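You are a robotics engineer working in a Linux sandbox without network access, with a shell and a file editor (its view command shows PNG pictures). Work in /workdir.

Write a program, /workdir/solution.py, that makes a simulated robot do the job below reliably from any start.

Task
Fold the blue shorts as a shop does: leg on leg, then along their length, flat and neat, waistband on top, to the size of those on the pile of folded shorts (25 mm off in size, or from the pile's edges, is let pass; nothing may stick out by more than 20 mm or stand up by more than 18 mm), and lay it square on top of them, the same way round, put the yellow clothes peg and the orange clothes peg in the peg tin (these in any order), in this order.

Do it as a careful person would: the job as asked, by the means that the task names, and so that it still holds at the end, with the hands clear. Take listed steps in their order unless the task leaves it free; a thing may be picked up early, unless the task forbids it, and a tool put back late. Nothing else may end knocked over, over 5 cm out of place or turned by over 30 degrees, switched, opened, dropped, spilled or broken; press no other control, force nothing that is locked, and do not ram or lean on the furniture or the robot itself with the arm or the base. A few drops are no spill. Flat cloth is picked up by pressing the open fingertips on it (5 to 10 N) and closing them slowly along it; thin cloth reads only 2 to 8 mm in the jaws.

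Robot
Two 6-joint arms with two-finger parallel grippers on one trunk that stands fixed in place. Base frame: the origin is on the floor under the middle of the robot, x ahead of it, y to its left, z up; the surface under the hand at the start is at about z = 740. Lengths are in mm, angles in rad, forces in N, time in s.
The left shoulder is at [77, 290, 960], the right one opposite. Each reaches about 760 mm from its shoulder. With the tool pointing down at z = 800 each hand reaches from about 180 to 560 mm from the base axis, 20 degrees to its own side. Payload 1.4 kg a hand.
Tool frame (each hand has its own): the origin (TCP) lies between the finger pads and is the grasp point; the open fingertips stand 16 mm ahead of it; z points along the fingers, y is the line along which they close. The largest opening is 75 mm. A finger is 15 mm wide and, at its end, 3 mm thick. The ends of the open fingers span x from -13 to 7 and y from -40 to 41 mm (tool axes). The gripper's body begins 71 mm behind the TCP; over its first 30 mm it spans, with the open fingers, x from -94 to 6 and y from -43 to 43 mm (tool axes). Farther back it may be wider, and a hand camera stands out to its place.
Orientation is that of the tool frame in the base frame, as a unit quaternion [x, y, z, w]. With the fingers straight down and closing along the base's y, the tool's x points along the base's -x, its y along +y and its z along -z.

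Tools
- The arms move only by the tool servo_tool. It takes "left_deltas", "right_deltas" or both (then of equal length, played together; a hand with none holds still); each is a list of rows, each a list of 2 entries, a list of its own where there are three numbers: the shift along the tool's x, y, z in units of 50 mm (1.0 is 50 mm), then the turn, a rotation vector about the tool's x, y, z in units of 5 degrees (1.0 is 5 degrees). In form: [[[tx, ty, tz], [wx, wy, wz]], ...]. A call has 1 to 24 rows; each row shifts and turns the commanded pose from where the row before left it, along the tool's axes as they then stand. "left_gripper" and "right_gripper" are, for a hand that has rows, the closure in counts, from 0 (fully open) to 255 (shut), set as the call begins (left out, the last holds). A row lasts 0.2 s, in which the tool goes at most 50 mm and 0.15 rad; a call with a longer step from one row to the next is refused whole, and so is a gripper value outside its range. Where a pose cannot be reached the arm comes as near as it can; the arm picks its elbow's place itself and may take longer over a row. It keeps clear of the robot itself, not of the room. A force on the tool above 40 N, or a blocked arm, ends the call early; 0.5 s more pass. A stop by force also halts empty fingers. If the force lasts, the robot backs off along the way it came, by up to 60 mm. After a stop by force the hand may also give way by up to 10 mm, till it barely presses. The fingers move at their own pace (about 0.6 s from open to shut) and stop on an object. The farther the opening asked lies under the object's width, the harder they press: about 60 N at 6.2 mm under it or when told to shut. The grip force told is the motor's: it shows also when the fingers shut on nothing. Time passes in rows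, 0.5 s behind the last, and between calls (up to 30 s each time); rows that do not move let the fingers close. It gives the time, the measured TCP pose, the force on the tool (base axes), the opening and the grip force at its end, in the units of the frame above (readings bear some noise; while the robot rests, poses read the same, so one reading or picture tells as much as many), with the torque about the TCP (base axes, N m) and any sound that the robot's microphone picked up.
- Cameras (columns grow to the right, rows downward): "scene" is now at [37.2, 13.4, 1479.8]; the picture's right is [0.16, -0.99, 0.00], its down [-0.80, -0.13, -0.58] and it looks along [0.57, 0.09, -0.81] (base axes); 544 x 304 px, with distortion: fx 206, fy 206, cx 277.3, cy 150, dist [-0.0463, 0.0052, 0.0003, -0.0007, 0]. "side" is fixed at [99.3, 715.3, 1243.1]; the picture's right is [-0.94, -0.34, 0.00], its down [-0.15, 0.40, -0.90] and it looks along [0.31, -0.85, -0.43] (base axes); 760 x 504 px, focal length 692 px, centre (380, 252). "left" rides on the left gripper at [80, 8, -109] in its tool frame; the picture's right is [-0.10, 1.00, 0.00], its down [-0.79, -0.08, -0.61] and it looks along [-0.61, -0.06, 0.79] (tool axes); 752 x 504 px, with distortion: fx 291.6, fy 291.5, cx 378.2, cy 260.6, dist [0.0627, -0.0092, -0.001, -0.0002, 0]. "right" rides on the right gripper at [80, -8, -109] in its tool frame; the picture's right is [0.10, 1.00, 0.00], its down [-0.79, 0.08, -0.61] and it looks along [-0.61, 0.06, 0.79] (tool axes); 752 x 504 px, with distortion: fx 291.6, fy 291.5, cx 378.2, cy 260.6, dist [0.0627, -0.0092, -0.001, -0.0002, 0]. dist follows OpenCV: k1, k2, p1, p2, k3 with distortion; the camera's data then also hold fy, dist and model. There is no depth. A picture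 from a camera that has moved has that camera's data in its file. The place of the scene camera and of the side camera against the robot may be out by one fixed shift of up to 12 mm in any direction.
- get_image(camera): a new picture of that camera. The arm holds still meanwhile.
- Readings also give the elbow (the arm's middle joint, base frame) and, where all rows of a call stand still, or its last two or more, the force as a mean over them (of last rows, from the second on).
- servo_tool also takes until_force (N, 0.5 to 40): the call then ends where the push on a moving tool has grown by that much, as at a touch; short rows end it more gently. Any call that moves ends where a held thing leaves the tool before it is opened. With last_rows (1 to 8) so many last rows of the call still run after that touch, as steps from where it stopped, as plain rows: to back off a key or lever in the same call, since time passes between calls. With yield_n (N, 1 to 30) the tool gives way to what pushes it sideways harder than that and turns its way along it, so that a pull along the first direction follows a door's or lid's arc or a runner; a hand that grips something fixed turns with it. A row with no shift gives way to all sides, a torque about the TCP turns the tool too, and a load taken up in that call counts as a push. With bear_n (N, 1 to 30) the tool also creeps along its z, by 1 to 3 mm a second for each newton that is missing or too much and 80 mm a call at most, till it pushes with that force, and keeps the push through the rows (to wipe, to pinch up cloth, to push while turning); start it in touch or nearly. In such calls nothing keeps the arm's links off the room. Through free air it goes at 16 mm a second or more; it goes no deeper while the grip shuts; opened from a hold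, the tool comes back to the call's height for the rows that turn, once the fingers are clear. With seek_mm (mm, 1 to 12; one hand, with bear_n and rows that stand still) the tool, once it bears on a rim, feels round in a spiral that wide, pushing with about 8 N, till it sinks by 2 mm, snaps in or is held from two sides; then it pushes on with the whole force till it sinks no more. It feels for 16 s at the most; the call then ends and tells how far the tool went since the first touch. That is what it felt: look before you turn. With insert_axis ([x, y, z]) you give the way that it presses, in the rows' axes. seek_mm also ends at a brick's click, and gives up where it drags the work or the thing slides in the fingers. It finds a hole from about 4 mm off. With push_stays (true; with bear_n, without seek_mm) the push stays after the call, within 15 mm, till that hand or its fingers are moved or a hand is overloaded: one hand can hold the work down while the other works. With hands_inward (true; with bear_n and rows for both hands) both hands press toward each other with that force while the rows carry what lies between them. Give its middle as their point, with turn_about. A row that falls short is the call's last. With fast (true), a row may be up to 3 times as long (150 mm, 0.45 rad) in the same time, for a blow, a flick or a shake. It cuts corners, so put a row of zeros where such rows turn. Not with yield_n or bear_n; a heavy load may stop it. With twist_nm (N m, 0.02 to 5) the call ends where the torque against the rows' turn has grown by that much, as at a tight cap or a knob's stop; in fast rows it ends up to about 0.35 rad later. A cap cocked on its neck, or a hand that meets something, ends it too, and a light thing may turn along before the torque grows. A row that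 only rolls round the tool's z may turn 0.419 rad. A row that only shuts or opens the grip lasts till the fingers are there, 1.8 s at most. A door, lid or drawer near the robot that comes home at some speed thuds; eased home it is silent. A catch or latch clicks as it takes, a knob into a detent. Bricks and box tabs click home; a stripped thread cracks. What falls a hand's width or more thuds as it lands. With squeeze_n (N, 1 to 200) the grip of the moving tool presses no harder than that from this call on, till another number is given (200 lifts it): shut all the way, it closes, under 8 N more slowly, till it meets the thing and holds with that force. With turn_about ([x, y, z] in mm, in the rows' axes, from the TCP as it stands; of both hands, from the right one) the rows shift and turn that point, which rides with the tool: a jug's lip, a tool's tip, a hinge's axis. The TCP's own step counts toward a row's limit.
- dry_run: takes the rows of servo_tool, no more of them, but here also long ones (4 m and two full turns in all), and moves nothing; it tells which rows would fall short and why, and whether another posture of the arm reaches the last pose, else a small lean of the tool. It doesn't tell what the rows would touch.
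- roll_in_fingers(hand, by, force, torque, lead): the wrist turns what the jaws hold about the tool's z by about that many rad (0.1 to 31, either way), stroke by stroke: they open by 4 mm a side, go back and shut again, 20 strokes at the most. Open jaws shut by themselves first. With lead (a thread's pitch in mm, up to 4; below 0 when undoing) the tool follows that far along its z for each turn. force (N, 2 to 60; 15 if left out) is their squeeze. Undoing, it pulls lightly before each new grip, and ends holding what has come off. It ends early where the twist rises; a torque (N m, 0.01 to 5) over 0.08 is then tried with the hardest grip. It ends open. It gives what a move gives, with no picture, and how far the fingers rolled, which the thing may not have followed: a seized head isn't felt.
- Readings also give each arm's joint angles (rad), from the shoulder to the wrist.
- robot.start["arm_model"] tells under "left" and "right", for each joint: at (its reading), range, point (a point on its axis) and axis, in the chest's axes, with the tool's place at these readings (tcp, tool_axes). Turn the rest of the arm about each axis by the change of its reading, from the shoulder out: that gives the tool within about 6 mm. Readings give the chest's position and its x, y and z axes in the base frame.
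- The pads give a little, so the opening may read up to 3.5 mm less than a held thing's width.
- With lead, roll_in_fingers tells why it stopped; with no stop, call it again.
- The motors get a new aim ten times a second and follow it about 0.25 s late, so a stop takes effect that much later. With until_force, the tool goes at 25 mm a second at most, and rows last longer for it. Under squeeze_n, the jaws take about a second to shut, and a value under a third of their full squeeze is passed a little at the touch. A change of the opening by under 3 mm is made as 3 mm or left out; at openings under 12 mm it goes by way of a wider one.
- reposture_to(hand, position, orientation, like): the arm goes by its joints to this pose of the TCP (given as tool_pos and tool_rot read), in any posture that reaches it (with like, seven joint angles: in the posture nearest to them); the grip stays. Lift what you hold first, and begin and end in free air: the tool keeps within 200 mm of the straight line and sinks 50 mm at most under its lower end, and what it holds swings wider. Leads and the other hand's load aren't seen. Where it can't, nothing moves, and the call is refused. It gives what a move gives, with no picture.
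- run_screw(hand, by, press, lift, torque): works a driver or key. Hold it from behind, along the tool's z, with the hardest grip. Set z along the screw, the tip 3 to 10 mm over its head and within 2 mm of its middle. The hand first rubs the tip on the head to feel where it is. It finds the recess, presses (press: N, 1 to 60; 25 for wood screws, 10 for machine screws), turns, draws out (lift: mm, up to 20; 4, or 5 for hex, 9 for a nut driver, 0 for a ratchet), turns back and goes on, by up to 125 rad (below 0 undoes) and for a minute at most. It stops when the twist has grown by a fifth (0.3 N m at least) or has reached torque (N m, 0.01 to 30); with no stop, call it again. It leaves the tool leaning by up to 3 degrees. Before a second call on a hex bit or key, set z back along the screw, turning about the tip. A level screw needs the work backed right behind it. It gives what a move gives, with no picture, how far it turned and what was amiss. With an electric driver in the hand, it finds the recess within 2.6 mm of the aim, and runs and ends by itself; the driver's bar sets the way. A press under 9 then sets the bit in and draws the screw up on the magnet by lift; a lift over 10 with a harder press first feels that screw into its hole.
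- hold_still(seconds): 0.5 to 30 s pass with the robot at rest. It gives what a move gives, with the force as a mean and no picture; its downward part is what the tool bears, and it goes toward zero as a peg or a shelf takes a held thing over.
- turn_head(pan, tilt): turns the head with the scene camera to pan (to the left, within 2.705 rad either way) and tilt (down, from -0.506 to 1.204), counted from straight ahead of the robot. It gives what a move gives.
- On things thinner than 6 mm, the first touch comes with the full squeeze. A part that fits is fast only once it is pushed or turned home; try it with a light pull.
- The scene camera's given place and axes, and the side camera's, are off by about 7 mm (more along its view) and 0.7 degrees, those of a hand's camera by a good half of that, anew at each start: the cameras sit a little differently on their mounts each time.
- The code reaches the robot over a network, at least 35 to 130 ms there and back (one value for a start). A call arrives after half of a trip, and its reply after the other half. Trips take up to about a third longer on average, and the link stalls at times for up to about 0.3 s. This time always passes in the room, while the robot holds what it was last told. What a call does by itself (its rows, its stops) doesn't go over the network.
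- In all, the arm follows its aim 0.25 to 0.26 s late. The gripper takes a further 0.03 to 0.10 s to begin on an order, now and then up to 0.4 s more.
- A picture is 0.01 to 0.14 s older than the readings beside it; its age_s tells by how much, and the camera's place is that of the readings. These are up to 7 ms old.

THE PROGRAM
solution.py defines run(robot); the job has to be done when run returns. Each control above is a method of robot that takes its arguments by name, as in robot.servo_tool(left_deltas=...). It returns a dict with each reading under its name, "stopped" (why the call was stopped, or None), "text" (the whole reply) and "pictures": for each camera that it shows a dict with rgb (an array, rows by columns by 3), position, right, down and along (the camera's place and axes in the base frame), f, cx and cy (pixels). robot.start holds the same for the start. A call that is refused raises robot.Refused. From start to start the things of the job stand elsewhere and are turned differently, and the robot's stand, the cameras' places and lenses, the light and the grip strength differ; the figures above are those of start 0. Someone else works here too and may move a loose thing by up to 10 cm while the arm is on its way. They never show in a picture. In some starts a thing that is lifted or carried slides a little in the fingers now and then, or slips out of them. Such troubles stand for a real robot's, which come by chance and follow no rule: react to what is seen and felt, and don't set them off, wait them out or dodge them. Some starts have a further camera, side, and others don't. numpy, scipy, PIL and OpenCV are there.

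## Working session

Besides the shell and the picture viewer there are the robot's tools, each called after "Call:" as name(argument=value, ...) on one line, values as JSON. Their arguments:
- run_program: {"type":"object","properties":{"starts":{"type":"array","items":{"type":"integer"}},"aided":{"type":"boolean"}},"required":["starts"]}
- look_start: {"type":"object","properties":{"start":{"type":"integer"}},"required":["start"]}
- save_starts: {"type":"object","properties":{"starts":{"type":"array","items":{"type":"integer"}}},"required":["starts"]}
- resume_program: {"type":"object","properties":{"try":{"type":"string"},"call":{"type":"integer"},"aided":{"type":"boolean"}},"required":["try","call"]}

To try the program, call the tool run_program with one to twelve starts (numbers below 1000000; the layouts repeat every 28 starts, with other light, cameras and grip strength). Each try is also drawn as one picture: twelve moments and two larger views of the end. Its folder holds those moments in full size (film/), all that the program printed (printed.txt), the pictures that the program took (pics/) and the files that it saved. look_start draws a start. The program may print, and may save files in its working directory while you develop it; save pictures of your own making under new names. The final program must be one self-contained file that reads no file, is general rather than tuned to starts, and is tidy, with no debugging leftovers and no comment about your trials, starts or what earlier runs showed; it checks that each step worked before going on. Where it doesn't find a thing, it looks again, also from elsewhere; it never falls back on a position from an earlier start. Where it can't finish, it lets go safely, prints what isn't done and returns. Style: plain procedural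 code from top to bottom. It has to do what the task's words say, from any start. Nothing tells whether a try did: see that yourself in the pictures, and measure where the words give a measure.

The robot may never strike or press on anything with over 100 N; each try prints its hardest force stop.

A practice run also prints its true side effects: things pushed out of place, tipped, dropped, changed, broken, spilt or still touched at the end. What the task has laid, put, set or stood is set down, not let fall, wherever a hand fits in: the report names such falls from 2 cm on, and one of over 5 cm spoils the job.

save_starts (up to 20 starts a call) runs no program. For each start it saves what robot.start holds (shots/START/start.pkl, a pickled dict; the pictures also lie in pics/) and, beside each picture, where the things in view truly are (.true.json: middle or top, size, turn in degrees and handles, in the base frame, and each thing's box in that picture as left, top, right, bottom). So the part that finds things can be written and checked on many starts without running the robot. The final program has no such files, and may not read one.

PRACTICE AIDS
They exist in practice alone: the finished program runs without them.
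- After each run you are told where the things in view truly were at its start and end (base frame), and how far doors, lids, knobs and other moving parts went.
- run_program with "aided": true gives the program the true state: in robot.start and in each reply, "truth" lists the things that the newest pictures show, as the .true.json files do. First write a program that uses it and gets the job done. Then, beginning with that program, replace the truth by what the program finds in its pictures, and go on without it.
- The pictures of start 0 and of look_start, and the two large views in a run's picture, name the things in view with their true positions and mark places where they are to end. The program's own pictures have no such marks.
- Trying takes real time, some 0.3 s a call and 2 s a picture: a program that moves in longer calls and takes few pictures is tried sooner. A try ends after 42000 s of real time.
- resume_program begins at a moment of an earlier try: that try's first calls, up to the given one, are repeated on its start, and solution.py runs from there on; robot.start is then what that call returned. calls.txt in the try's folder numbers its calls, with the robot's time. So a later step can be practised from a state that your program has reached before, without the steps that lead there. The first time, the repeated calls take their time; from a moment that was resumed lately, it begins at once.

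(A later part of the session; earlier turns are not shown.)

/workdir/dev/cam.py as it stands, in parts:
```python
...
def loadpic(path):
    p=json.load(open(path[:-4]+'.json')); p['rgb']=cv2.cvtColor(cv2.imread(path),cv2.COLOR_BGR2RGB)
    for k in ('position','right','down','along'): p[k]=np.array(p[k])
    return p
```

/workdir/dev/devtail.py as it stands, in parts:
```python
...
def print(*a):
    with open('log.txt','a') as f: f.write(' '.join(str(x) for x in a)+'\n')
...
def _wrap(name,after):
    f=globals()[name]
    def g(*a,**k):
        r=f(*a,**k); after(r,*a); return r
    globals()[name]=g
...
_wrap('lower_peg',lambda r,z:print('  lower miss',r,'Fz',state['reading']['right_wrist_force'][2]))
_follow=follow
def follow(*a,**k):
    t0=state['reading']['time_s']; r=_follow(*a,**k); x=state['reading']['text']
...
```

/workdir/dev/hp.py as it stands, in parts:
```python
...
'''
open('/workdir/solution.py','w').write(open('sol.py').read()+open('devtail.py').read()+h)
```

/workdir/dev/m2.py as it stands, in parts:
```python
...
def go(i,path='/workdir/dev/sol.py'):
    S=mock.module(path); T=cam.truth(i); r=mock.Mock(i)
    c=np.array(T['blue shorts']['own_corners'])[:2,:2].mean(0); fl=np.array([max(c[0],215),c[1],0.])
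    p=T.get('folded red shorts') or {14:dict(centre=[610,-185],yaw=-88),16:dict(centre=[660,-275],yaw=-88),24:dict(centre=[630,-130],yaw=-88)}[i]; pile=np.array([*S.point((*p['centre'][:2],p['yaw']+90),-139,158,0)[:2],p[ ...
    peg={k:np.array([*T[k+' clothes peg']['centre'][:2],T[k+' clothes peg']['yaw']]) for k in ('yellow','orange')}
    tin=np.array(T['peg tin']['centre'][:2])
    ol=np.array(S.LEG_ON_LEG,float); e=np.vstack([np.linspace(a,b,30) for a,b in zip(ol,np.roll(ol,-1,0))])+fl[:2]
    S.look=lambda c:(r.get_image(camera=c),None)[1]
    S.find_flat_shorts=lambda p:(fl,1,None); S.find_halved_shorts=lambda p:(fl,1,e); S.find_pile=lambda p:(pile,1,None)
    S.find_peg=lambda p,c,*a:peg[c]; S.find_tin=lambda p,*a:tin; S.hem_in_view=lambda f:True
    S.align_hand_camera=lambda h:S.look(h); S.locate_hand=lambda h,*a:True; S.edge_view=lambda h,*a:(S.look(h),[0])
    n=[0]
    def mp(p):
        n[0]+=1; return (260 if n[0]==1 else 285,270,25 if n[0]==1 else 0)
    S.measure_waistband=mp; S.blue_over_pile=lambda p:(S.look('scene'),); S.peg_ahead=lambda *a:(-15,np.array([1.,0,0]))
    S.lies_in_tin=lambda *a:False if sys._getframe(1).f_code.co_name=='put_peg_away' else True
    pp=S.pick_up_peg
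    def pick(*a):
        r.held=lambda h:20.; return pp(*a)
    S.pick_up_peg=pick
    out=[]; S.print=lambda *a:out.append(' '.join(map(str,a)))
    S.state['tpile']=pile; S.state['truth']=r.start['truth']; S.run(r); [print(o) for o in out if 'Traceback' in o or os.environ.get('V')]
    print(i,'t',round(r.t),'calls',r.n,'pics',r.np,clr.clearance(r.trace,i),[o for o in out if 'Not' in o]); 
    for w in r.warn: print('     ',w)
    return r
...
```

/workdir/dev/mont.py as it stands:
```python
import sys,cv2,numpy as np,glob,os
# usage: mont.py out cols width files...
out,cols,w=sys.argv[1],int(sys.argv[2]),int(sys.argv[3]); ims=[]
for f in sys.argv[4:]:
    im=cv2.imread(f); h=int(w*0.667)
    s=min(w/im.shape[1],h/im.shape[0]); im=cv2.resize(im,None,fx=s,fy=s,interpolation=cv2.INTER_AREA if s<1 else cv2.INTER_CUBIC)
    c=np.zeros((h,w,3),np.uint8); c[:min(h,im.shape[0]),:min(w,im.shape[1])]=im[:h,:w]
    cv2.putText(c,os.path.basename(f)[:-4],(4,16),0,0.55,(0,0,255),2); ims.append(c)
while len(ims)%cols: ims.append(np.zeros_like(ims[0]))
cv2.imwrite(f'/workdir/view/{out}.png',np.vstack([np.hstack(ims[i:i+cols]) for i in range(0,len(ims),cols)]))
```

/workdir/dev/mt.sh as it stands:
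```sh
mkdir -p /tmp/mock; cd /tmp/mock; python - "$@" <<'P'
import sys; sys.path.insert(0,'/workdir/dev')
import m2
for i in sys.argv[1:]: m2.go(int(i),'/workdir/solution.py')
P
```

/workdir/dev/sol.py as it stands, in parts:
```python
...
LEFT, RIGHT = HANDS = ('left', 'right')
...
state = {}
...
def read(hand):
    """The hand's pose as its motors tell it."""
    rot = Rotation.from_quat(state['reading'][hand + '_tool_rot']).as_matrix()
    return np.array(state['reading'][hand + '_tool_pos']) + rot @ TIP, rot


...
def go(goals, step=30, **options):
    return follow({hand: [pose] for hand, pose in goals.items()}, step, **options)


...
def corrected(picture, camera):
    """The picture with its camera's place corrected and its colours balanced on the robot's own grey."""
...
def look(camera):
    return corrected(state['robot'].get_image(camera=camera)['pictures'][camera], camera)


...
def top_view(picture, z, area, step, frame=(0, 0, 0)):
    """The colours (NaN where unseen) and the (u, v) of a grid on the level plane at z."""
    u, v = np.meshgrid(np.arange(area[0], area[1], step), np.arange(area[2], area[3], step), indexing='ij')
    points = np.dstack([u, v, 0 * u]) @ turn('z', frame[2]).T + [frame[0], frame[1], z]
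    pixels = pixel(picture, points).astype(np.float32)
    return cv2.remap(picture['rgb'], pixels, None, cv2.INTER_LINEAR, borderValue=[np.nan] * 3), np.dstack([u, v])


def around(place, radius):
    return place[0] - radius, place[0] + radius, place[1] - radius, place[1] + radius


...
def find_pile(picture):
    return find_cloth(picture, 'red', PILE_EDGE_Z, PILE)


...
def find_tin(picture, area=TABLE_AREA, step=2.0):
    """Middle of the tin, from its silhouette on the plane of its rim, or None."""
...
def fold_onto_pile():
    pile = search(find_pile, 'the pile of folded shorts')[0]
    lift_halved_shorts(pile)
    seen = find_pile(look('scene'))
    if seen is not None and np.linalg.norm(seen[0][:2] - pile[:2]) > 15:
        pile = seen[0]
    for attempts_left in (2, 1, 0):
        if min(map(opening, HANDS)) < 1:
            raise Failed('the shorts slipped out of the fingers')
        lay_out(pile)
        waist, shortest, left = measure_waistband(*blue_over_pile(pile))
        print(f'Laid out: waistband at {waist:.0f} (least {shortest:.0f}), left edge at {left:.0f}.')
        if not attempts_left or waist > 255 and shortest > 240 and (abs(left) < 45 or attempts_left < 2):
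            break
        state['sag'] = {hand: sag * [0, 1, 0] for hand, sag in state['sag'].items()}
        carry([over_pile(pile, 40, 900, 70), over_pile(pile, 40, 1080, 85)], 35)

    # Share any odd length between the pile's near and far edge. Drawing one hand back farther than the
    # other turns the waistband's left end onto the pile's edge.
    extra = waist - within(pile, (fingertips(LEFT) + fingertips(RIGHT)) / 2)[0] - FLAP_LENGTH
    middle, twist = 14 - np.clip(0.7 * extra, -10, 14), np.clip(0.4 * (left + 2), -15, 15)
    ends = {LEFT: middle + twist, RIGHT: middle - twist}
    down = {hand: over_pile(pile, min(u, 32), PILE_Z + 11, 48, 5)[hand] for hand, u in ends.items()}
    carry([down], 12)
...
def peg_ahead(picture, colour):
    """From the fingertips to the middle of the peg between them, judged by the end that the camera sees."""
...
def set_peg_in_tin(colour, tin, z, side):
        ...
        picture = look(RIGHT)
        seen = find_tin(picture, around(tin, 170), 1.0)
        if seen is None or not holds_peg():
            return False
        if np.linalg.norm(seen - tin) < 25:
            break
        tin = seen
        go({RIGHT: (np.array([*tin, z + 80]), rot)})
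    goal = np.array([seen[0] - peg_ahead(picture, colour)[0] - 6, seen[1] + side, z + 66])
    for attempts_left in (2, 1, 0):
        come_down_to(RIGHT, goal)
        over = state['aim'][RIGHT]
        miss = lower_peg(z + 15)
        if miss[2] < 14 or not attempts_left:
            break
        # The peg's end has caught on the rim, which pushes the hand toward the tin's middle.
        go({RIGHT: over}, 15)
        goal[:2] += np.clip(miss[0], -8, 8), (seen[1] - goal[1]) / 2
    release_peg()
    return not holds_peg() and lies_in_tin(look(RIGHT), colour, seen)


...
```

```bash
cd /workdir; cat runs/051_start632/log.txt | cut -c1-260; python dev/mont.py a 3 520 $(ls runs/051_start632/pics/*right.png | tail -6)
```

```text
  peg ahead -10 w 45.2
pick orange [ 456.1 -217.1   25.4] 744.4502639723285 t=109 | r [ 435 -216  776] d=[ -7  -9 -10] Fz=-4 w=18.2
  peg ahead -6 w 18.2
    start [ 413. -348.  812.] dir [ 15.  -0. -99.] Fz [0.2, 0.5, 2.5] [('orange', [415.0, -343.0, 816.0], 0.0), ('peg ti', [406.0, -336.0, 765.0], -123.0)]
    step [ 416. -349.  800.] dir [ 16.  -0. -99.] Fz [0.3, 1.2, 2.6] [('orange', [417.0, -343.0, 805.0], 0.0), ('peg ti', [406.0, -336.0, 765.0], -123.0)]
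    step [ 416. -349.  795.] dir [ 16.  -0. -99.] Fz [0.0, 0.3, 6.9] [('orange', [419.0, -343.0, 800.0], 0.0), ('peg ti', [408.0, -336.0, 767.0], -123.0)]
    step [ 439. -356.  785.] dir [ 24.  -3. -97.] Fz [0.9, 0.8, 5.1] [('orange', [441.0, -350.0, 789.0], 0.0), ('peg ti', [429.0, -343.0, 789.0], -120.0)]
    step [ 439. -357.  783.] dir [ 24.  -3. -97.] Fz [-1.4, 0.8, 13.9] [('orange', [441.0, -352.0, 788.0], 0.0), ('peg ti', [428.0, -345.0, 789.0], -120.0)]
```

View /workdir/view/a.png

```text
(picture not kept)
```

```bash
cd /workdir/dev; ls ../runs/046_start629/pics | tail -8; cat ../runs/046_start629/pics/$(ls ../runs/046_start629/pics | grep right.json | tail -2 | head -1) | head -c 900; echo; tail -12 cam.py
```

```text
137_right.json
137_right.png
143_right.json
143_right.png
147_right.json
147_right.png
155_right.json
155_right.png
{"position": [242.2, -267.4, 931.7], "right": [-0.0642, 0.9977, -0.0253], "down": [0.6866, 0.0626, 0.7244], "along": [0.7242, 0.0291, -0.6889], "f": 291.6, "cx": 378.2, "cy": 260.6, "fy": 291.5, "dist": [0.0627, -0.0092, -0.001, -0.0002, 0], "model": "radial", "age_s": 0.024}
def load(i): return pickle.load(open(f'/workdir/shots/{i}/start.pkl','rb'))
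def truth(i):
    T={}
    for f in glob.glob(f'/workdir/shots/{i}/pics/*.true.json'):
        for t in json.load(open(f))['things']:
            if 'centre' in t: T[t['name']]=t
    return T
def save(name,rgb): cv2.imwrite(f'/workdir/view/{name}.png',cv2.cvtColor(rgb,cv2.COLOR_RGB2BGR))
def loadpic(path):
    p=json.load(open(path[:-4]+'.json')); p['rgb']=cv2.cvtColor(cv2.imread(path),cv2.COLOR_BGR2RGB)
    for k in ('position','right','down','along'): p[k]=np.array(p[k])
    return p
```

```bash
cd /workdir/dev; cat > tin5.py <<'P'
import sys,re,glob,numpy as np,cv2,cam,sol as S
S.state['camera error']={'right':np.zeros(3)}; ims=[]
fs=['/workdir/runs/051_start632/pics/117_right.png','/workdir/runs/051_start632/pics/120_right.png']
for s in (629,620,637,618,626,635): fs.append(sorted(glob.glob(f'/workdir/runs/046_start{s}/pics/*_right.png'))[-2])
for f in fs:
    p=S.corrected(cam.loadpic(f),'right'); c=p['position'][:2]+[90,0]
    t=S.find_tin(p,S.around(c,170),1.0)
    rgb,xy=S.top_view(p,790,S.around(t,90),0.5); im=np.ascontiguousarray(np.nan_to_num(rgb).clip(0,255).astype(np.uint8)[::-1,::-1,::-1])
    cv2.circle(im,(180,180),104,(0,255,0),1); cv2.putText(im,f[-28:-10],(4,16),0,0.5,(0,255,255),1); ims.append(im[:360,:360]); print(t,p['position'])
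cv2.imwrite('/workdir/view/a.png',np.vstack([np.hstack(ims[:4]),np.hstack(ims[4:])]))
P
python tin5.py
```

```text
[ 412.1 -338.5] [ 323.1 -349.5  930.6]
[ 411.8 -340.8] [ 316.8 -354.8  921.1]
[ 338.2 -256.4] [ 242.2 -267.4  931.7]
[ 266.8 -350.8] [ 199.8 -348.8  950.7]
[ 351.9 -329.7] [ 267.9 -335.7  929. ]
[ 348.7 -244.5] [ 246.7 -251.5  931.5]
[ 430.6 -301.6] [ 338.6 -294.6  938.7]
[ 404.5 -246.6] [ 297.5 -256.6  932.7]
```

View /workdir/view/a.png

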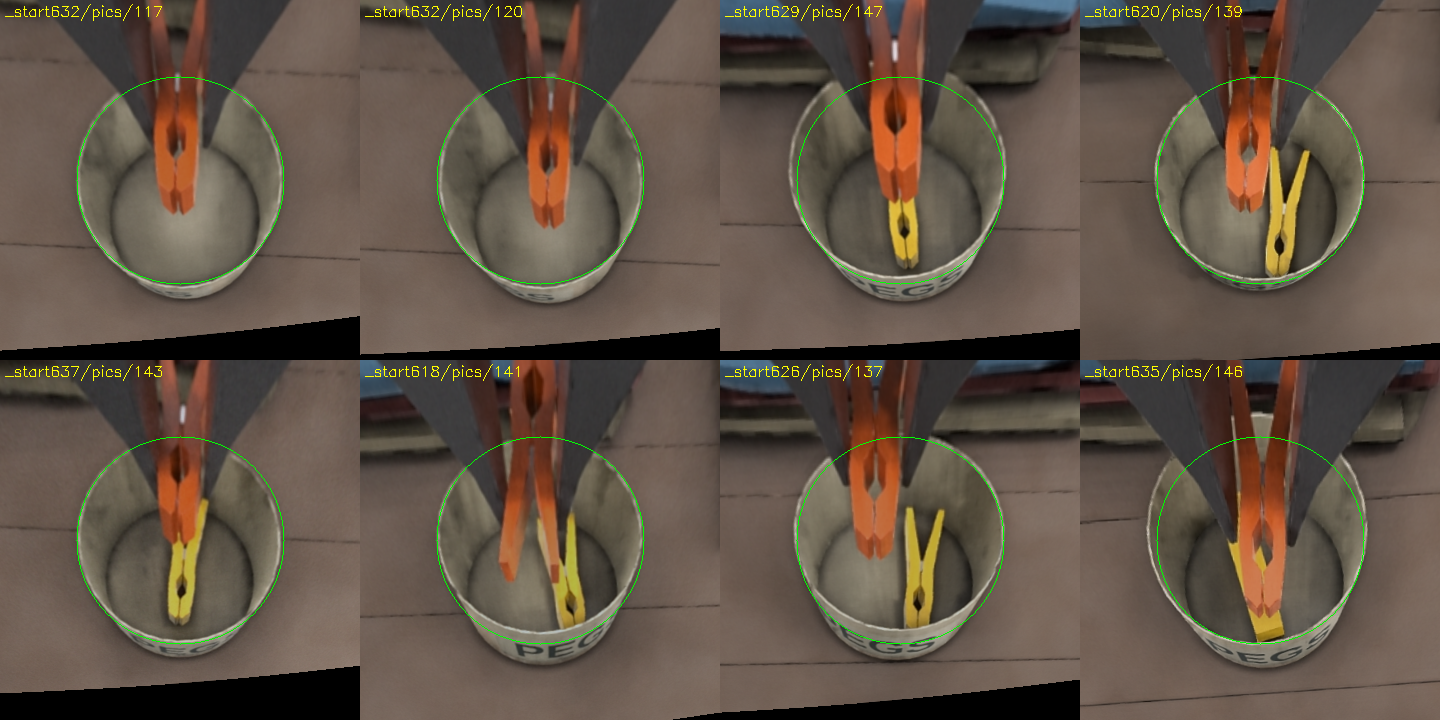

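```bash
cd /workdir/dev; python - <<'P'
s=open('sol.py').read()
def rep(a,b):
    global s
    assert s.count(a)==1,(a,s.count(a)); s=s.replace(a,b)
rep("peg_ahead(picture, colour)[0] - 6,","peg_ahead(picture, colour)[0] - 11,")
rep('''        # The peg's end has caught on the rim, which pushes the hand toward the tin's middle.
        go({RIGHT: over}, 15)
        goal[:2] += np.clip(miss[0], -8, 8), (seen[1] - goal[1]) / 2
''','''        # An end of the peg has caught on the rim, which swings the soft wrist toward that end.
        go({RIGHT: over}, 15)
        goal[:2] -= np.clip(miss[0], -8, 8), (goal[1] - seen[1]) / 2
''')
rep('''        if not attempts_left or waist > 255 and shortest > 240 and (abs(left) < 45 or attempts_left < 2):
            break
        state['sag'] = {hand: sag * [0, 1, 0] for hand, sag in state['sag'].items()}
''','''        if not attempts_left or waist > 263 and shortest > 254 and (abs(left) < 45 or attempts_left < 2):
            break
        state['sag'] = {hand: sag * [0, 1, 0] for hand, sag in state['sag'].items()}
''')
open('sol.py','w').write(s)
s=open('devtail.py').read()
s=s.replace("_follow=follow\n","""def _over(r,h,g):
    look(RIGHT); T={t['name']:np.array(t['centre']) for t in state['truth'] or [] if 'centre' in t}
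    print('  over',[(n[:6],(c-T['peg tin']).round()) for n,c in T.items() if 'clothes' in n and c[2]>785 and 'peg tin' in T])
_wrap('come_down_to',_over)
_follow=follow
""",1)
open('devtail.py','w').write(s)
P
sed -i 's/def _over(r,h,g):\n//' devtail.py; cat sol.py devtail.py > ../solution.py; sed -i "s/S.look=lambda c:/S.state['truth']=[]; S.look=lambda c:/" m2.py; bash mt.sh 9 16; cp sol.py sol_052.py
```

```text
9 t 513 calls 464 pics 128 {'post': (61, 74, 'c'), 'stand': (59, 80, 'c')} ['Not done: the orange peg in the tin', 'Not done: the yellow peg in the tin']
16 t 504 calls 464 pics 128 {'post': (71, 67, 'c'), 'stand': (46, 76, 'c')} ['Not done: the orange peg in the tin', 'Not done: the yellow peg in the tin']
```

```bash
cd /workdir/dev; python - <<'P'
s=open('sol.py').read()
def rep(a,b):
    global s
    assert s.count(a)==1,(a,s.count(a)); s=s.replace(a,b)
rep('''    seen = find_pile(look('scene'))
    if seen is not None and np.linalg.norm(seen[0][:2] - pile[:2]) > 15:
        pile = seen[0]
    for attempts_left in (2, 1, 0):
        if min(map(opening, HANDS)) < 1:
''','''    for least, leeway in ((263, 45), (252, np.inf), (-np.inf, np.inf)):
        seen = find_pile(look('scene'))
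        if seen is not None and np.linalg.norm(seen[0][:2] - pile[:2]) > 15:
            pile = seen[0]
        if min(map(opening, HANDS)) < 1:
''')
rep('''        if not attempts_left or waist > 263 and shortest > 254 and (abs(left) < 45 or attempts_left < 2):
''','''        if min(waist, shortest + 10) > least and abs(left) < leeway:
''')
open('sol.py','w').write(s)
P
cat sol.py devtail.py > ../solution.py; bash mt.sh 9; cp sol.py sol_052.py
```

```text
9 t 513 calls 465 pics 129 {'post': (61, 75, 'c'), 'stand': (59, 81, 'c')} ['Not done: the orange peg in the tin', 'Not done: the yellow peg in the tin']
```

Call:
run_program(starts=[644,647,648,649,651,654,658,660,663,665,667,671], aided=true)

```text
start 644: the program ran to its end; ended at 177 s after 137 calls; force stops 0; side effects: none; picture: runs/052_start644/film.png
truly, at the start (base frame, mm): blue shorts middle [503.0, 260.0, 743.0], its own corners (two of the hem, then the upper outer ends) [[265.0, -57.0, 746.0], [265.0, 577.0, 746.0], [745.0, 458.0, 747.0], [744.0, 65.0, 750.0]], the middle of its top edge [745.0, 260.0, 743.0], 100% lying open; yellow clothes peg middle [325.0, -98.0, 748.0], turned -11.0 degrees; peg tin top [324.0, -249.0, 744.0], turned -90.0 degrees; orange clothes peg middle [333.0, -160.0, 748.0], turned 8.0 degrees; red stopper middle [393.0, -445.0, 785.0], turned -90.0 degrees; green stopper middle [445.0, -445.0, 785.0], turned -90.0 degrees; mustard pot middle [385.0, -555.0, 762.0], turned -90.0 degrees; blue liner middle [385.0, -635.0, 767.0], turned -90.0 degrees; mustard lid middle [506.0, -445.0, 774.0], turned -90.0 degrees; peg tin middle [324.0, -249.0, 765.0], turned -90.0 degrees; cruet post middle [565.0, -445.0, 806.0], turned -90.0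 degrees; gallery plate middle [525.0, -582.0, 748.0], turned -90.0 degrees; folded red shorts middle [547.0, -245.0, 764.0], turned -89.0 degrees; folded beige shorts middle [540.0, -239.0, 748.0], turned -91.0 degrees
truly, at the end (base frame, mm): blue shorts middle [527.0, -221.0, 781.0], its own corners (two of the hem, then the upper outer ends) [[596.0, -402.0, 777.0], [584.0, -385.0, 782.0], [677.0, -270.0, 790.0], [692.0, -259.0, 779.0]], the middle of its top edge [671.0, -80.0, 793.0], 32% lying open; yellow clothes peg middle [320.0, -233.0, 752.0], turned 7.0 degrees; peg tin top [322.0, -250.0, 744.0], turned -90.0 degrees; orange clothes peg middle [319.0, -254.0, 752.0], turned -5.0 degrees; red stopper middle [393.0, -445.0, 785.0], turned -90.0 degrees; mustard pot middle [385.0, -555.0, 762.0], turned -90.0 degrees; blue liner middle [385.0, -635.0, 767.0], turned -90.0 degrees; green stopper middle [445.0, -445.0, 785.0], turned -90.0 degrees; mustard lid middle [506.0, -445.0, 774.0], turned -90.0 degrees; peg tin middle [322.0, -250.0, 765.0], turned -90.0 degrees; gallery plate middle [525.0, -582.0, 748.0], turned -90.0 degrees; cruet post middle [565.0, -445.0, 806.0], turned -90.0 degrees

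start 647: the program ran to its end; ended at 178 s after 146 calls; force stops 0; side effects: none; picture: runs/052_start647/film.png
truly, at the start (base frame, mm): blue shorts middle [503.0, 210.0, 743.0], its own corners (two of the hem, then the upper outer ends) [[265.0, -107.0, 746.0], [265.0, 527.0, 746.0], [745.0, 408.0, 747.0], [744.0, 15.0, 750.0]], the middle of its top edge [745.0, 210.0, 743.0], 100% lying open; yellow clothes peg middle [245.0, -189.0, 748.0], turned 70.0 degrees; peg tin top [403.0, -329.0, 744.0], turned -86.0 degrees; orange clothes peg middle [386.0, -197.0, 748.0], turned 7.0 degrees; peg tin middle [403.0, -329.0, 765.0], turned -86.0 degrees; red stopper middle [393.0, -495.0, 785.0], turned -90.0 degrees; green stopper middle [445.0, -495.0, 785.0], turned -90.0 degrees; folded red shorts middle [640.0, -256.0, 764.0], turned -87.0 degrees; folded beige shorts middle [633.0, -250.0, 748.0], turned -90.0 degrees; mustard lid middle [506.0, -495.0, 774.0], turned -90.0 degrees; cruet post middle [565.0, -495.0, 806.0], turned -90.0 degrees
truly, at the end (base frame, mm): blue shorts middle [618.0, -236.0, 781.0], its own corners (two of the hem, then the upper outer ends) [[702.0, -410.0, 784.0], [699.0, -408.0, 772.0], [762.0, -291.0, 791.0], [776.0, -274.0, 776.0]], the middle of its top edge [766.0, -106.0, 796.0], 31% lying open; yellow clothes peg middle [403.0, -316.0, 752.0], turned 3.0 degrees; peg tin top [404.0, -330.0, 744.0], turned -86.0 degrees; orange clothes peg middle [408.0, -339.0, 752.0], turned -4.0 degrees; red stopper middle [393.0, -495.0, 785.0], turned -90.0 degrees; green stopper middle [445.0, -495.0, 785.0], turned -90.0 degrees; mustard pot middle [385.0, -605.0, 762.0], turned -90.0 degrees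; blue liner middle [385.0, -685.0, 767.0], turned -90.0 degrees; peg tin middle [404.0, -330.0, 765.0], turned -86.0 degrees; mustard lid middle [506.0, -495.0, 774.0], turned -90.0 degrees; cruet post middle [565.0, -495.0, 806.0], turned -90.0 degrees; gallery plate middle [525.0, -632.0, 748.0], turned -90.0 degrees

start 648: the program ran to its end; ended at 154 s after 132 calls; force stops 0; side effects: none; picture: runs/052_start648/film.png
truly, at the start (base frame, mm): blue shorts middle [453.0, 210.0, 743.0], its own corners (two of the hem, then the upper outer ends) [[215.0, -107.0, 746.0], [215.0, 527.0, 746.0], [695.0, 408.0, 747.0], [694.0, 15.0, 750.0]], the middle of its top edge [695.0, 210.0, 743.0], 100% lying open; yellow clothes peg middle [272.0, -158.0, 748.0], turned 1.0 degrees; peg tin top [261.0, -343.0, 744.0], turned -100.0 degrees; orange clothes peg middle [240.0, -222.0, 748.0], turned -7.0 degrees; peg tin middle [261.0, -343.0, 765.0], turned -100.0 degrees; folded red shorts middle [507.0, -280.0, 764.0], turned -92.0 degrees; folded beige shorts middle [501.0, -274.0, 748.0], turned -94.0 degrees; red stopper middle [343.0, -495.0, 785.0], turned -90.0 degrees; green stopper middle [395.0, -495.0, 785.0], turned -90.0 degrees; mustard lid middle [456.0, -495.0, 774.0], turned -90.0 degrees; cruet post middle [515.0, -495.0, 806.0], turned -90.0 degrees
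truly, at the end (base frame, mm): blue shorts middle [480.0, -267.0, 781.0], its own corners (two of the hem, then the upper outer ends) [[564.0, -415.0, 783.0], [558.0, -413.0, 774.0], [626.0, -348.0, 792.0], [641.0, -332.0, 779.0]], the middle of its top edge [650.0, -161.0, 794.0], 31% lying open; yellow clothes peg middle [255.0, -330.0, 752.0], turned 11.0 degrees; peg tin top [262.0, -344.0, 744.0], turned -99.0 degrees; orange clothes peg middle [257.0, -360.0, 752.0], turned -6.0 degrees; red stopper middle [343.0, -495.0, 785.0], turned -90.0 degrees; green stopper middle [395.0, -495.0, 785.0], turned -90.0 degrees; mustard pot middle [335.0, -605.0, 762.0], turned -90.0 degrees; peg tin middle [262.0, -344.0, 765.0], turned -99.0 degrees; blue liner middle [335.0, -685.0, 767.0], turned -90.0 degrees; mustard lid middle [456.0, -495.0, 774.0], turned -90.0 degrees; cruet post middle [515.0, -495.0, 806.0], turned -90.0 degrees; gallery plate middle [475.0, -632.0, 748.0], turned -90.0 degrees

start 649: the program ran to its end; ended at 160 s after 144 calls; force stops 0; side effects: none; picture: runs/052_start649/film.png
truly, at the start (base frame, mm): blue shorts middle [503.0, 260.0, 743.0], its own corners (two of the hem, then the upper outer ends) [[265.0, -57.0, 746.0], [265.0, 577.0, 746.0], [745.0, 458.0, 747.0], [744.0, 65.0, 750.0]], the middle of its top edge [745.0, 260.0, 743.0], 100% lying open; yellow clothes peg middle [318.0, -84.0, 748.0], turned 16.0 degrees; peg tin top [367.0, -267.0, 744.0], turned -98.0 degrees; orange clothes peg middle [300.0, -142.0, 748.0], turned 10.0 degrees; peg tin middle [367.0, -267.0, 765.0], turned -98.0 degrees; folded red shorts middle [618.0, -214.0, 764.0], turned -84.0 degrees; folded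 beige shorts middle [612.0, -209.0, 748.0], turned -87.0 degrees; red stopper middle [393.0, -445.0, 785.0], turned -90.0 degrees; green stopper middle [445.0, -445.0, 785.0], turned -90.0 degrees; mustard lid middle [506.0, -445.0, 774.0], turned -90.0 degrees; cruet post middle [565.0, -445.0, 806.0], turned -90.0 degrees; mustard pot middle [385.0, -555.0, 762.0], turned -90.0 degrees
truly, at the end (base frame, mm): blue shorts middle [594.0, -185.0, 781.0], its own corners (two of the hem, then the upper outer ends) [[662.0, -365.0, 781.0], [658.0, -361.0, 774.0], [749.0, -236.0, 789.0], [764.0, -219.0, 778.0]], the middle of its top edge [745.0, -46.0, 796.0], 32% lying open; yellow clothes peg middle [379.0, -275.0, 752.0], turned -13.0 degrees; peg tin top [374.0, -285.0, 744.0], turned -96.0 degrees; orange clothes peg middle [370.0, -307.0, 752.0], turned 0.0 degrees; red stopper middle [393.0, -445.0, 785.0], turned -90.0 degrees; mustard pot middle [385.0, -555.0, 762.0], turned -90.0 degrees; green stopper middle [445.0, -445.0, 785.0], turned -90.0 degrees; blue liner middle [385.0, -635.0, 767.0], turned -90.0 degrees; mustard lid middle [506.0, -445.0, 774.0], turned -90.0 degrees; peg tin middle [374.0, -285.0, 765.0], turned -96.0 degrees; cruet post middle [565.0, -445.0, 806.0], turned -90.0 degrees; gallery plate middle [525.0, -582.0, 748.0], turned -90.0 degrees

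start 651: the program ran to its end; ended at 152 s after 130 calls; force stops 0; side effects: none; picture: runs/052_start651/film.png
truly, at the start (base frame, mm): blue shorts middle [503.0, 210.0, 743.0], its own corners (two of the hem, then the upper outer ends) [[265.0, -107.0, 746.0], [265.0, 527.0, 746.0], [745.0, 408.0, 747.0], [744.0, 15.0, 750.0]], the middle of its top edge [745.0, 210.0, 743.0], 100% lying open; yellow clothes peg middle [345.0, -135.0, 748.0], turned -162.0 degrees; peg tin top [363.0, -318.0, 744.0], turned -57.0 degrees; orange clothes peg middle [349.0, -202.0, 748.0], turned -13.0 degrees; peg tin middle [363.0, -318.0, 765.0], turned -57.0 degrees; folded red shorts middle [614.0, -254.0, 764.0], turned -85.0 degrees; folded beige shorts middle [607.0, -249.0, 748.0], turned -87.0 degrees; red stopper middle [393.0, -495.0, 785.0], turned -90.0 degrees; green stopper middle [445.0, -495.0, 785.0], turned -90.0 degrees
truly, at the end (base frame, mm): blue shorts middle [591.0, -239.0, 780.0], its own corners (two of the hem, then the upper outer ends) [[668.0, -407.0, 773.0], [621.0, -383.0, 773.0], [740.0, -299.0, 778.0], [764.0, -259.0, 779.0]], the middle of its top edge [737.0, -109.0, 797.0], 33% lying open; yellow clothes peg middle [365.0, -308.0, 752.0], turned 175.0 degrees; peg tin top [363.0, -318.0, 744.0], turned -58.0 degrees; orange clothes peg middle [362.0, -330.0, 752.0], turned 1.0 degrees; red stopper middle [393.0, -495.0, 785.0], turned -90.0 degrees; mustard pot middle [385.0, -605.0, 762.0], turned -90.0 degrees; green stopper middle [445.0, -495.0, 785.0], turned -90.0 degrees; blue liner middle [385.0, -685.0, 767.0], turned -90.0 degrees; peg tin middle [363.0, -318.0, 765.0], turned -58.0 degrees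; mustard lid middle [506.0, -495.0, 774.0], turned -90.0 degrees; cruet post middle [565.0, -495.0, 806.0], turned -90.0 degrees; gallery plate middle [525.0, -632.0, 748.0], turned -90.0 degrees

start 654: the program ran to its end; ended at 159 s after 139 calls; force stops 0; side effects: none; picture: runs/052_start654/film.png
truly, at the start (base frame, mm): blue shorts middle [553.0, 160.0, 743.0], its own corners (two of the hem, then the upper outer ends) [[315.0, -157.0, 746.0], [315.0, 477.0, 746.0], [795.0, 358.0, 747.0], [794.0, -35.0, 750.0]], the middle of its top edge [795.0, 160.0, 743.0], 100% lying open; yellow clothes peg middle [377.0, -183.0, 748.0], turned 7.0 degrees; peg tin top [443.0, -288.0, 744.0], turned -108.0 degrees; orange clothes peg middle [320.0, -256.0, 748.0], turned 3.0 degrees; peg tin middle [443.0, -288.0, 765.0], turned -108.0 degrees; folded red shorts middle [683.0, -305.0, 764.0], turned -87.0 degrees; folded beige shorts middle [677.0, -300.0, 748.0], turned -89.0 degrees; red stopper middle [443.0, -545.0, 785.0], turned -90.0 degrees; green stopper middle [495.0, -545.0, 785.0], turned -90.0 degrees; mustard lid middle [556.0, -545.0, 774.0], turned -90.0 degrees
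truly, at the end (base frame, mm): blue shorts middle [660.0, -275.0, 782.0], its own corners (two of the hem, then the upper outer ends) [[735.0, -424.0, 774.0], [743.0, -369.0, 774.0], [783.0, -336.0, 806.0], [825.0, -322.0, 778.0]], the middle of its top edge [806.0, -167.0, 798.0], 31% lying open; yellow clothes peg middle [441.0, -301.0, 752.0], turned -7.0 degrees; peg tin top [439.0, -292.0, 744.0], turned -108.0 degrees; orange clothes peg middle [436.0, -274.0, 753.0], turned 4.0 degrees; red stopper middle [443.0, -545.0, 785.0], turned -90.0 degrees; mustard pot middle [435.0, -655.0, 762.0], turned -90.0 degrees; green stopper middle [495.0, -545.0, 785.0], turned -90.0 degrees; blue liner middle [435.0, -735.0, 767.0], turned -90.0 degrees; mustard lid middle [556.0, -545.0, 774.0], turned -90.0 degrees; peg tin middle [439.0, -292.0, 765.0], turned -108.0 degrees

start 658: the program ran to its end; ended at 174 s after 139 calls; force stops 0; side effects: none; picture: runs/052_start658/film.png
truly, at the start (base frame, mm): blue shorts middle [503.0, 310.0, 743.0], its own corners (two of the hem, then the upper outer ends) [[265.0, -7.0, 746.0], [265.0, 627.0, 746.0], [745.0, 508.0, 747.0], [744.0, 115.0, 750.0]], the middle of its top edge [745.0, 310.0, 743.0], 100% lying open; yellow clothes peg middle [344.0, -61.0, 748.0], turned 2.0 degrees; peg tin top [363.0, -247.0, 744.0], turned -93.0 degrees; orange clothes peg middle [351.0, -130.0, 748.0], turned 9.0 degrees; peg tin middle [363.0, -247.0, 765.0], turned -93.0 degrees; red stopper middle [393.0, -395.0, 785.0], turned -90.0 degrees; green stopper middle [445.0, -395.0, 785.0], turned -90.0 degrees; mustard lid middle [506.0, -395.0, 774.0], turned -90.0 degrees; folded red shorts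 middle [638.0, -171.0, 764.0], turned -93.0 degrees; folded beige shorts middle [633.0, -165.0, 748.0], turned -95.0 degrees; cruet post middle [565.0, -395.0, 806.0], turned -90.0 degrees; mustard pot middle [385.0, -505.0, 762.0], turned -90.0 degrees
truly, at the end (base frame, mm): blue shorts middle [618.0, -147.0, 781.0], its own corners (two of the hem, then the upper outer ends) [[684.0, -325.0, 774.0], [669.0, -326.0, 774.0], [765.0, -209.0, 790.0], [780.0, -199.0, 779.0]], the middle of its top edge [776.0, -22.0, 793.0], 32% lying open; yellow clothes peg middle [364.0, -232.0, 753.0], turned -9.0 degrees; peg tin top [363.0, -247.0, 744.0], turned -93.0 degrees; orange clothes peg middle [365.0, -255.0, 752.0], turned -13.0 degrees; mustard pot middle [385.0, -505.0, 762.0], turned -90.0 degrees; blue liner middle [385.0, -585.0, 767.0], turned -90.0 degrees; red stopper middle [393.0, -395.0, 785.0], turned -90.0 degrees; green stopper middle [445.0, -395.0, 785.0], turned -90.0 degrees; mustard lid middle [506.0, -395.0, 774.0], turned -90.0 degrees; peg tin middle [363.0, -247.0, 765.0], turned -93.0 degrees; gallery plate middle [525.0, -532.0, 748.0], turned -90.0 degrees; cruet post middle [565.0, -395.0, 806.0], turned -90.0 degrees; cruet base middle [500.0, -740.0, 768.0], turned -90.0 degrees

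start 660: the program ran to its end; ended at 170 s after 150 calls; force stops 0; side effects: none; picture: runs/052_start660/film.png
truly, at the start (base frame, mm): blue shorts middle [553.0, 210.0, 743.0], its own corners (two of the hem, then the upper outer ends) [[315.0, -107.0, 746.0], [315.0, 527.0, 746.0], [795.0, 408.0, 747.0], [794.0, 15.0, 750.0]], the middle of its top edge [795.0, 210.0, 743.0], 100% lying open; yellow clothes peg middle [346.0, -133.0, 748.0], turned -8.0 degrees; peg tin top [423.0, -335.0, 744.0], turned -122.0 degrees; orange clothes peg middle [451.0, -217.0, 748.0], turned 26.0 degrees; peg tin middle [423.0, -335.0, 765.0], turned -122.0 degrees; red stopper middle [443.0, -495.0, 785.0], turned -90.0 degrees; green stopper middle [495.0, -495.0, 785.0], turned -90.0 degrees; folded red shorts middle [669.0, -263.0, 764.0], turned -93.0 degrees; folded beige shorts middle [664.0, -257.0, 748.0], turned -95.0 degrees; mustard lid middle [556.0, -495.0, 774.0], turned -90.0 degrees; cruet post middle [615.0, -495.0, 806.0], turned -90.0 degrees; mustard pot middle [435.0, -605.0, 762.0], turned -90.0 degrees
truly, at the end (base frame, mm): blue shorts middle [657.0, -231.0, 781.0], its own corners (two of the hem, then the upper outer ends) [[738.0, -409.0, 776.0], [706.0, -406.0, 775.0], [790.0, -295.0, 791.0], [811.0, -296.0, 781.0]], the middle of its top edge [808.0, -111.0, 784.0], 32% lying open; yellow clothes peg middle [409.0, -330.0, 770.0], turned 7.0 degrees; peg tin top [406.0, -334.0, 744.0], turned -121.0 degrees; orange clothes peg middle [413.0, -328.0, 753.0], turned 10.0 degrees; red stopper middle [443.0, -495.0, 785.0], turned -90.0 degrees; mustard pot middle [435.0, -605.0, 762.0], turned -90.0 degrees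; green stopper middle [495.0, -495.0, 785.0], turned -90.0 degrees; peg tin middle [406.0, -334.0, 765.0], turned -121.0 degrees; blue liner middle [435.0, -685.0, 767.0], turned -90.0 degrees; mustard lid middle [556.0, -495.0, 774.0], turned -90.0 degrees; cruet post middle [615.0, -495.0, 806.0], turned -90.0 degrees

start 663: the program ran to its end; ended at 171 s after 140 calls; force stops 0; side effects: none; picture: runs/052_start663/film.png
truly, at the start (base frame, mm): blue shorts middle [503.0, 260.0, 743.0], its own corners (two of the hem, then the upper outer ends) [[265.0, -57.0, 746.0], [265.0, 577.0, 746.0], [745.0, 458.0, 747.0], [744.0, 65.0, 750.0]], the middle of its top edge [745.0, 260.0, 743.0], 100% lying open; yellow clothes peg middle [347.0, -91.0, 748.0], turned -3.0 degrees; peg tin top [404.0, -246.0, 744.0], turned -89.0 degrees; orange clothes peg middle [337.0, -153.0, 748.0], turned -22.0 degrees; peg tin middle [404.0, -246.0, 765.0], turned -89.0 degrees; red stopper middle [393.0, -445.0, 785.0], turned -90.0 degrees; folded red shorts middle [630.0, -233.0, 764.0], turned -92.0 degrees; folded beige shorts middle [624.0, -227.0, 748.0], turned -94.0 degrees; green stopper middle [445.0, -445.0, 785.0], turned -90.0 degrees; mustard lid middle [506.0, -445.0, 774.0], turned -90.0 degrees; cruet post middle [565.0, -445.0, 806.0], turned -90.0 degrees
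truly, at the end (base frame, mm): blue shorts middle [607.0, -198.0, 783.0], its own corners (two of the hem, then the upper outer ends) [[698.0, -362.0, 779.0], [691.0, -360.0, 773.0], [747.0, -255.0, 792.0], [761.0, -244.0, 777.0]], the middle of its top edge [747.0, -66.0, 784.0], 29% lying open; yellow clothes peg middle [407.0, -231.0, 753.0], turned 1.0 degrees; peg tin top [404.0, -246.0, 744.0], turned -90.0 degrees; orange clothes peg middle [407.0, -258.0, 752.0], turned 2.0 degrees; red stopper middle [393.0, -445.0, 785.0], turned -90.0 degrees; mustard pot middle [385.0, -555.0, 762.0], turned -90.0 degrees; green stopper middle [445.0, -445.0, 785.0], turned -90.0 degrees; blue liner middle [385.0, -635.0, 767.0], turned -90.0 degrees; mustard lid middle [506.0, -445.0, 774.0], turned -90.0 degrees; cruet post middle [565.0, -445.0, 806.0], turned -90.0 degrees; peg tin middle [404.0, -246.0, 765.0], turned -90.0 degrees; gallery plate middle [525.0, -582.0, 748.0], turned -90.0 degrees

start 665: the program ran to its end; ended at 158 s after 138 calls; force stops 0; side effects: none; picture: runs/052_start665/film.png
truly, at the start (base frame, mm): blue shorts middle [553.0, 210.0, 743.0], its own corners (two of the hem, then the upper outer ends) [[315.0, -107.0, 746.0], [315.0, 527.0, 746.0], [795.0, 408.0, 747.0], [794.0, 15.0, 750.0]], the middle of its top edge [795.0, 210.0, 743.0], 100% lying open; yellow clothes peg middle [351.0, -143.0, 748.0], turned 14.0 degrees; peg tin top [353.0, -331.0, 744.0], turned -83.0 degrees; orange clothes peg middle [392.0, -205.0, 748.0], turned -17.0 degrees; peg tin middle [353.0, -331.0, 765.0], turned -83.0 degrees; folded red shorts middle [611.0, -267.0, 764.0], turned -88.0 degrees; folded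 beige shorts middle [604.0, -262.0, 748.0], turned -90.0 degrees; red stopper middle [443.0, -495.0, 785.0], turned -90.0 degrees; green stopper middle [495.0, -495.0, 785.0], turned -90.0 degrees; mustard lid middle [556.0, -495.0, 774.0], turned -90.0 degrees; cruet post middle [615.0, -495.0, 806.0], turned -90.0 degrees
truly, at the end (base frame, mm): blue shorts middle [591.0, -250.0, 781.0], its own corners (two of the hem, then the upper outer ends) [[680.0, -418.0, 782.0], [663.0, -415.0, 773.0], [740.0, -295.0, 791.0], [748.0, -305.0, 779.0]], the middle of its top edge [735.0, -112.0, 780.0], 31% lying open; yellow clothes peg middle [349.0, -320.0, 753.0], turned 8.0 degrees; peg tin top [355.0, -330.0, 744.0], turned -81.0 degrees; orange clothes peg middle [352.0, -343.0, 752.0], turned 1.0 degrees; red stopper middle [443.0, -495.0, 785.0], turned -90.0 degrees; peg tin middle [355.0, -330.0, 765.0], turned -81.0 degrees; mustard pot middle [435.0, -605.0, 762.0], turned -90.0 degrees; green stopper middle [495.0, -495.0, 785.0], turned -90.0 degrees; blue liner middle [435.0, -685.0, 767.0], turned -90.0 degrees; mustard lid middle [556.0, -495.0, 774.0], turned -90.0 degrees

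start 667: the program ran to its end; ended at 167 s after 134 calls; force stops 0; side effects: none; picture: runs/052_start667/film.png
truly, at the start (base frame, mm): blue shorts middle [453.0, 260.0, 743.0], its own corners (two of the hem, then the upper outer ends) [[215.0, -57.0, 746.0], [215.0, 577.0, 746.0], [695.0, 458.0, 747.0], [694.0, 65.0, 750.0]], the middle of its top edge [695.0, 260.0, 743.0], 100% lying open; yellow clothes peg middle [313.0, -75.0, 748.0], turned -7.0 degrees; peg tin top [247.0, -277.0, 744.0], turned -85.0 degrees; orange clothes peg middle [245.0, -159.0, 748.0], turned -74.0 degrees; peg tin middle [247.0, -277.0, 765.0], turned -85.0 degrees; folded red shorts middle [519.0, -234.0, 764.0], turned -87.0 degrees; folded beige shorts middle [513.0, -229.0, 748.0], turned -90.0 degrees; red stopper middle [343.0, -445.0, 785.0], turned -90.0 degrees; green stopper middle [395.0, -445.0, 785.0], turned -90.0 degrees
truly, at the end (base frame, mm): blue shorts middle [491.0, -217.0, 781.0], its own corners (two of the hem, then the upper outer ends) [[571.0, -365.0, 778.0], [565.0, -365.0, 774.0], [645.0, -288.0, 794.0], [663.0, -267.0, 778.0]], the middle of its top edge [660.0, -102.0, 791.0], 32% lying open; yellow clothes peg middle [239.0, -269.0, 752.0], turned 3.0 degrees; peg tin top [245.0, -277.0, 744.0], turned -85.0 degrees; orange clothes peg middle [240.0, -292.0, 752.0], turned 3.0 degrees; red stopper middle [343.0, -445.0, 785.0], turned -90.0 degrees; mustard pot middle [335.0, -555.0, 762.0], turned -90.0 degrees; green stopper middle [395.0, -445.0, 785.0], turned -90.0 degrees; blue liner middle [335.0, -635.0, 767.0], turned -90.0 degrees; mustard lid middle [456.0, -445.0, 774.0], turned -90.0 degrees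; peg tin middle [245.0, -277.0, 765.0], turned -85.0 degrees; cruet post middle [515.0, -445.0, 806.0], turned -90.0 degrees; gallery plate middle [475.0, -582.0, 748.0], turned -90.0 degrees; cruet base middle [450.0, -790.0, 768.0], turned -90.0 degrees

start 671: the program ran to its end; ended at 152 s after 136 calls; force stops 0; side effects: none; picture: runs/052_start671/film.png
truly, at the start (base frame, mm): blue shorts middle [503.0, 210.0, 743.0], its own corners (two of the hem, then the upper outer ends) [[265.0, -107.0, 746.0], [265.0, 527.0, 746.0], [745.0, 408.0, 747.0], [744.0, 15.0, 750.0]], the middle of its top edge [745.0, 210.0, 743.0], 100% lying open; yellow clothes peg middle [326.0, -130.0, 748.0], turned -4.0 degrees; peg tin top [334.0, -337.0, 744.0], turned -116.0 degrees; orange clothes peg middle [331.0, -222.0, 748.0], turned -4.0 degrees; peg tin middle [334.0, -337.0, 765.0], turned -116.0 degrees; folded red shorts middle [571.0, -278.0, 764.0], turned -90.0 degrees; folded beige shorts middle [564.0, -273.0, 748.0], turned -92.0 degrees; red stopper middle [393.0, -495.0, 785.0], turned -90.0 degrees; green stopper middle [445.0, -495.0, 785.0], turned -90.0 degrees; mustard lid middle [506.0, -495.0, 774.0], turned -90.0 degrees; cruet post middle [565.0, -495.0, 806.0], turned -90.0 degrees
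truly, at the end (base frame, mm): blue shorts middle [546.0, -257.0, 781.0], its own corners (two of the hem, then the upper outer ends) [[619.0, -434.0, 777.0], [613.0, -432.0, 773.0], [686.0, -320.0, 788.0], [706.0, -301.0, 781.0]], the middle of its top edge [696.0, -132.0, 796.0], 31% lying open; yellow clothes peg middle [328.0, -320.0, 752.0], turned 15.0 degrees; peg tin top [336.0, -336.0, 744.0], turned -116.0 degrees; orange clothes peg middle [340.0, -345.0, 752.0], turned 7.0 degrees; red stopper middle [393.0, -495.0, 785.0], turned -90.0 degrees; mustard pot middle [385.0, -605.0, 762.0], turned -90.0 degrees; green stopper middle [445.0, -495.0, 785.0], turned -90.0 degrees; peg tin middle [336.0, -336.0, 765.0], turned -116.0 degrees; blue liner middle [385.0, -685.0, 767.0], turned -90.0 degrees; mustard lid middle [506.0, -495.0, 774.0], turned -90.0 degrees; cruet post middle [565.0, -495.0, 806.0], turned -90.0 degrees; gallery plate middle [525.0, -632.0, 748.0], turned -90.0 degrees
```

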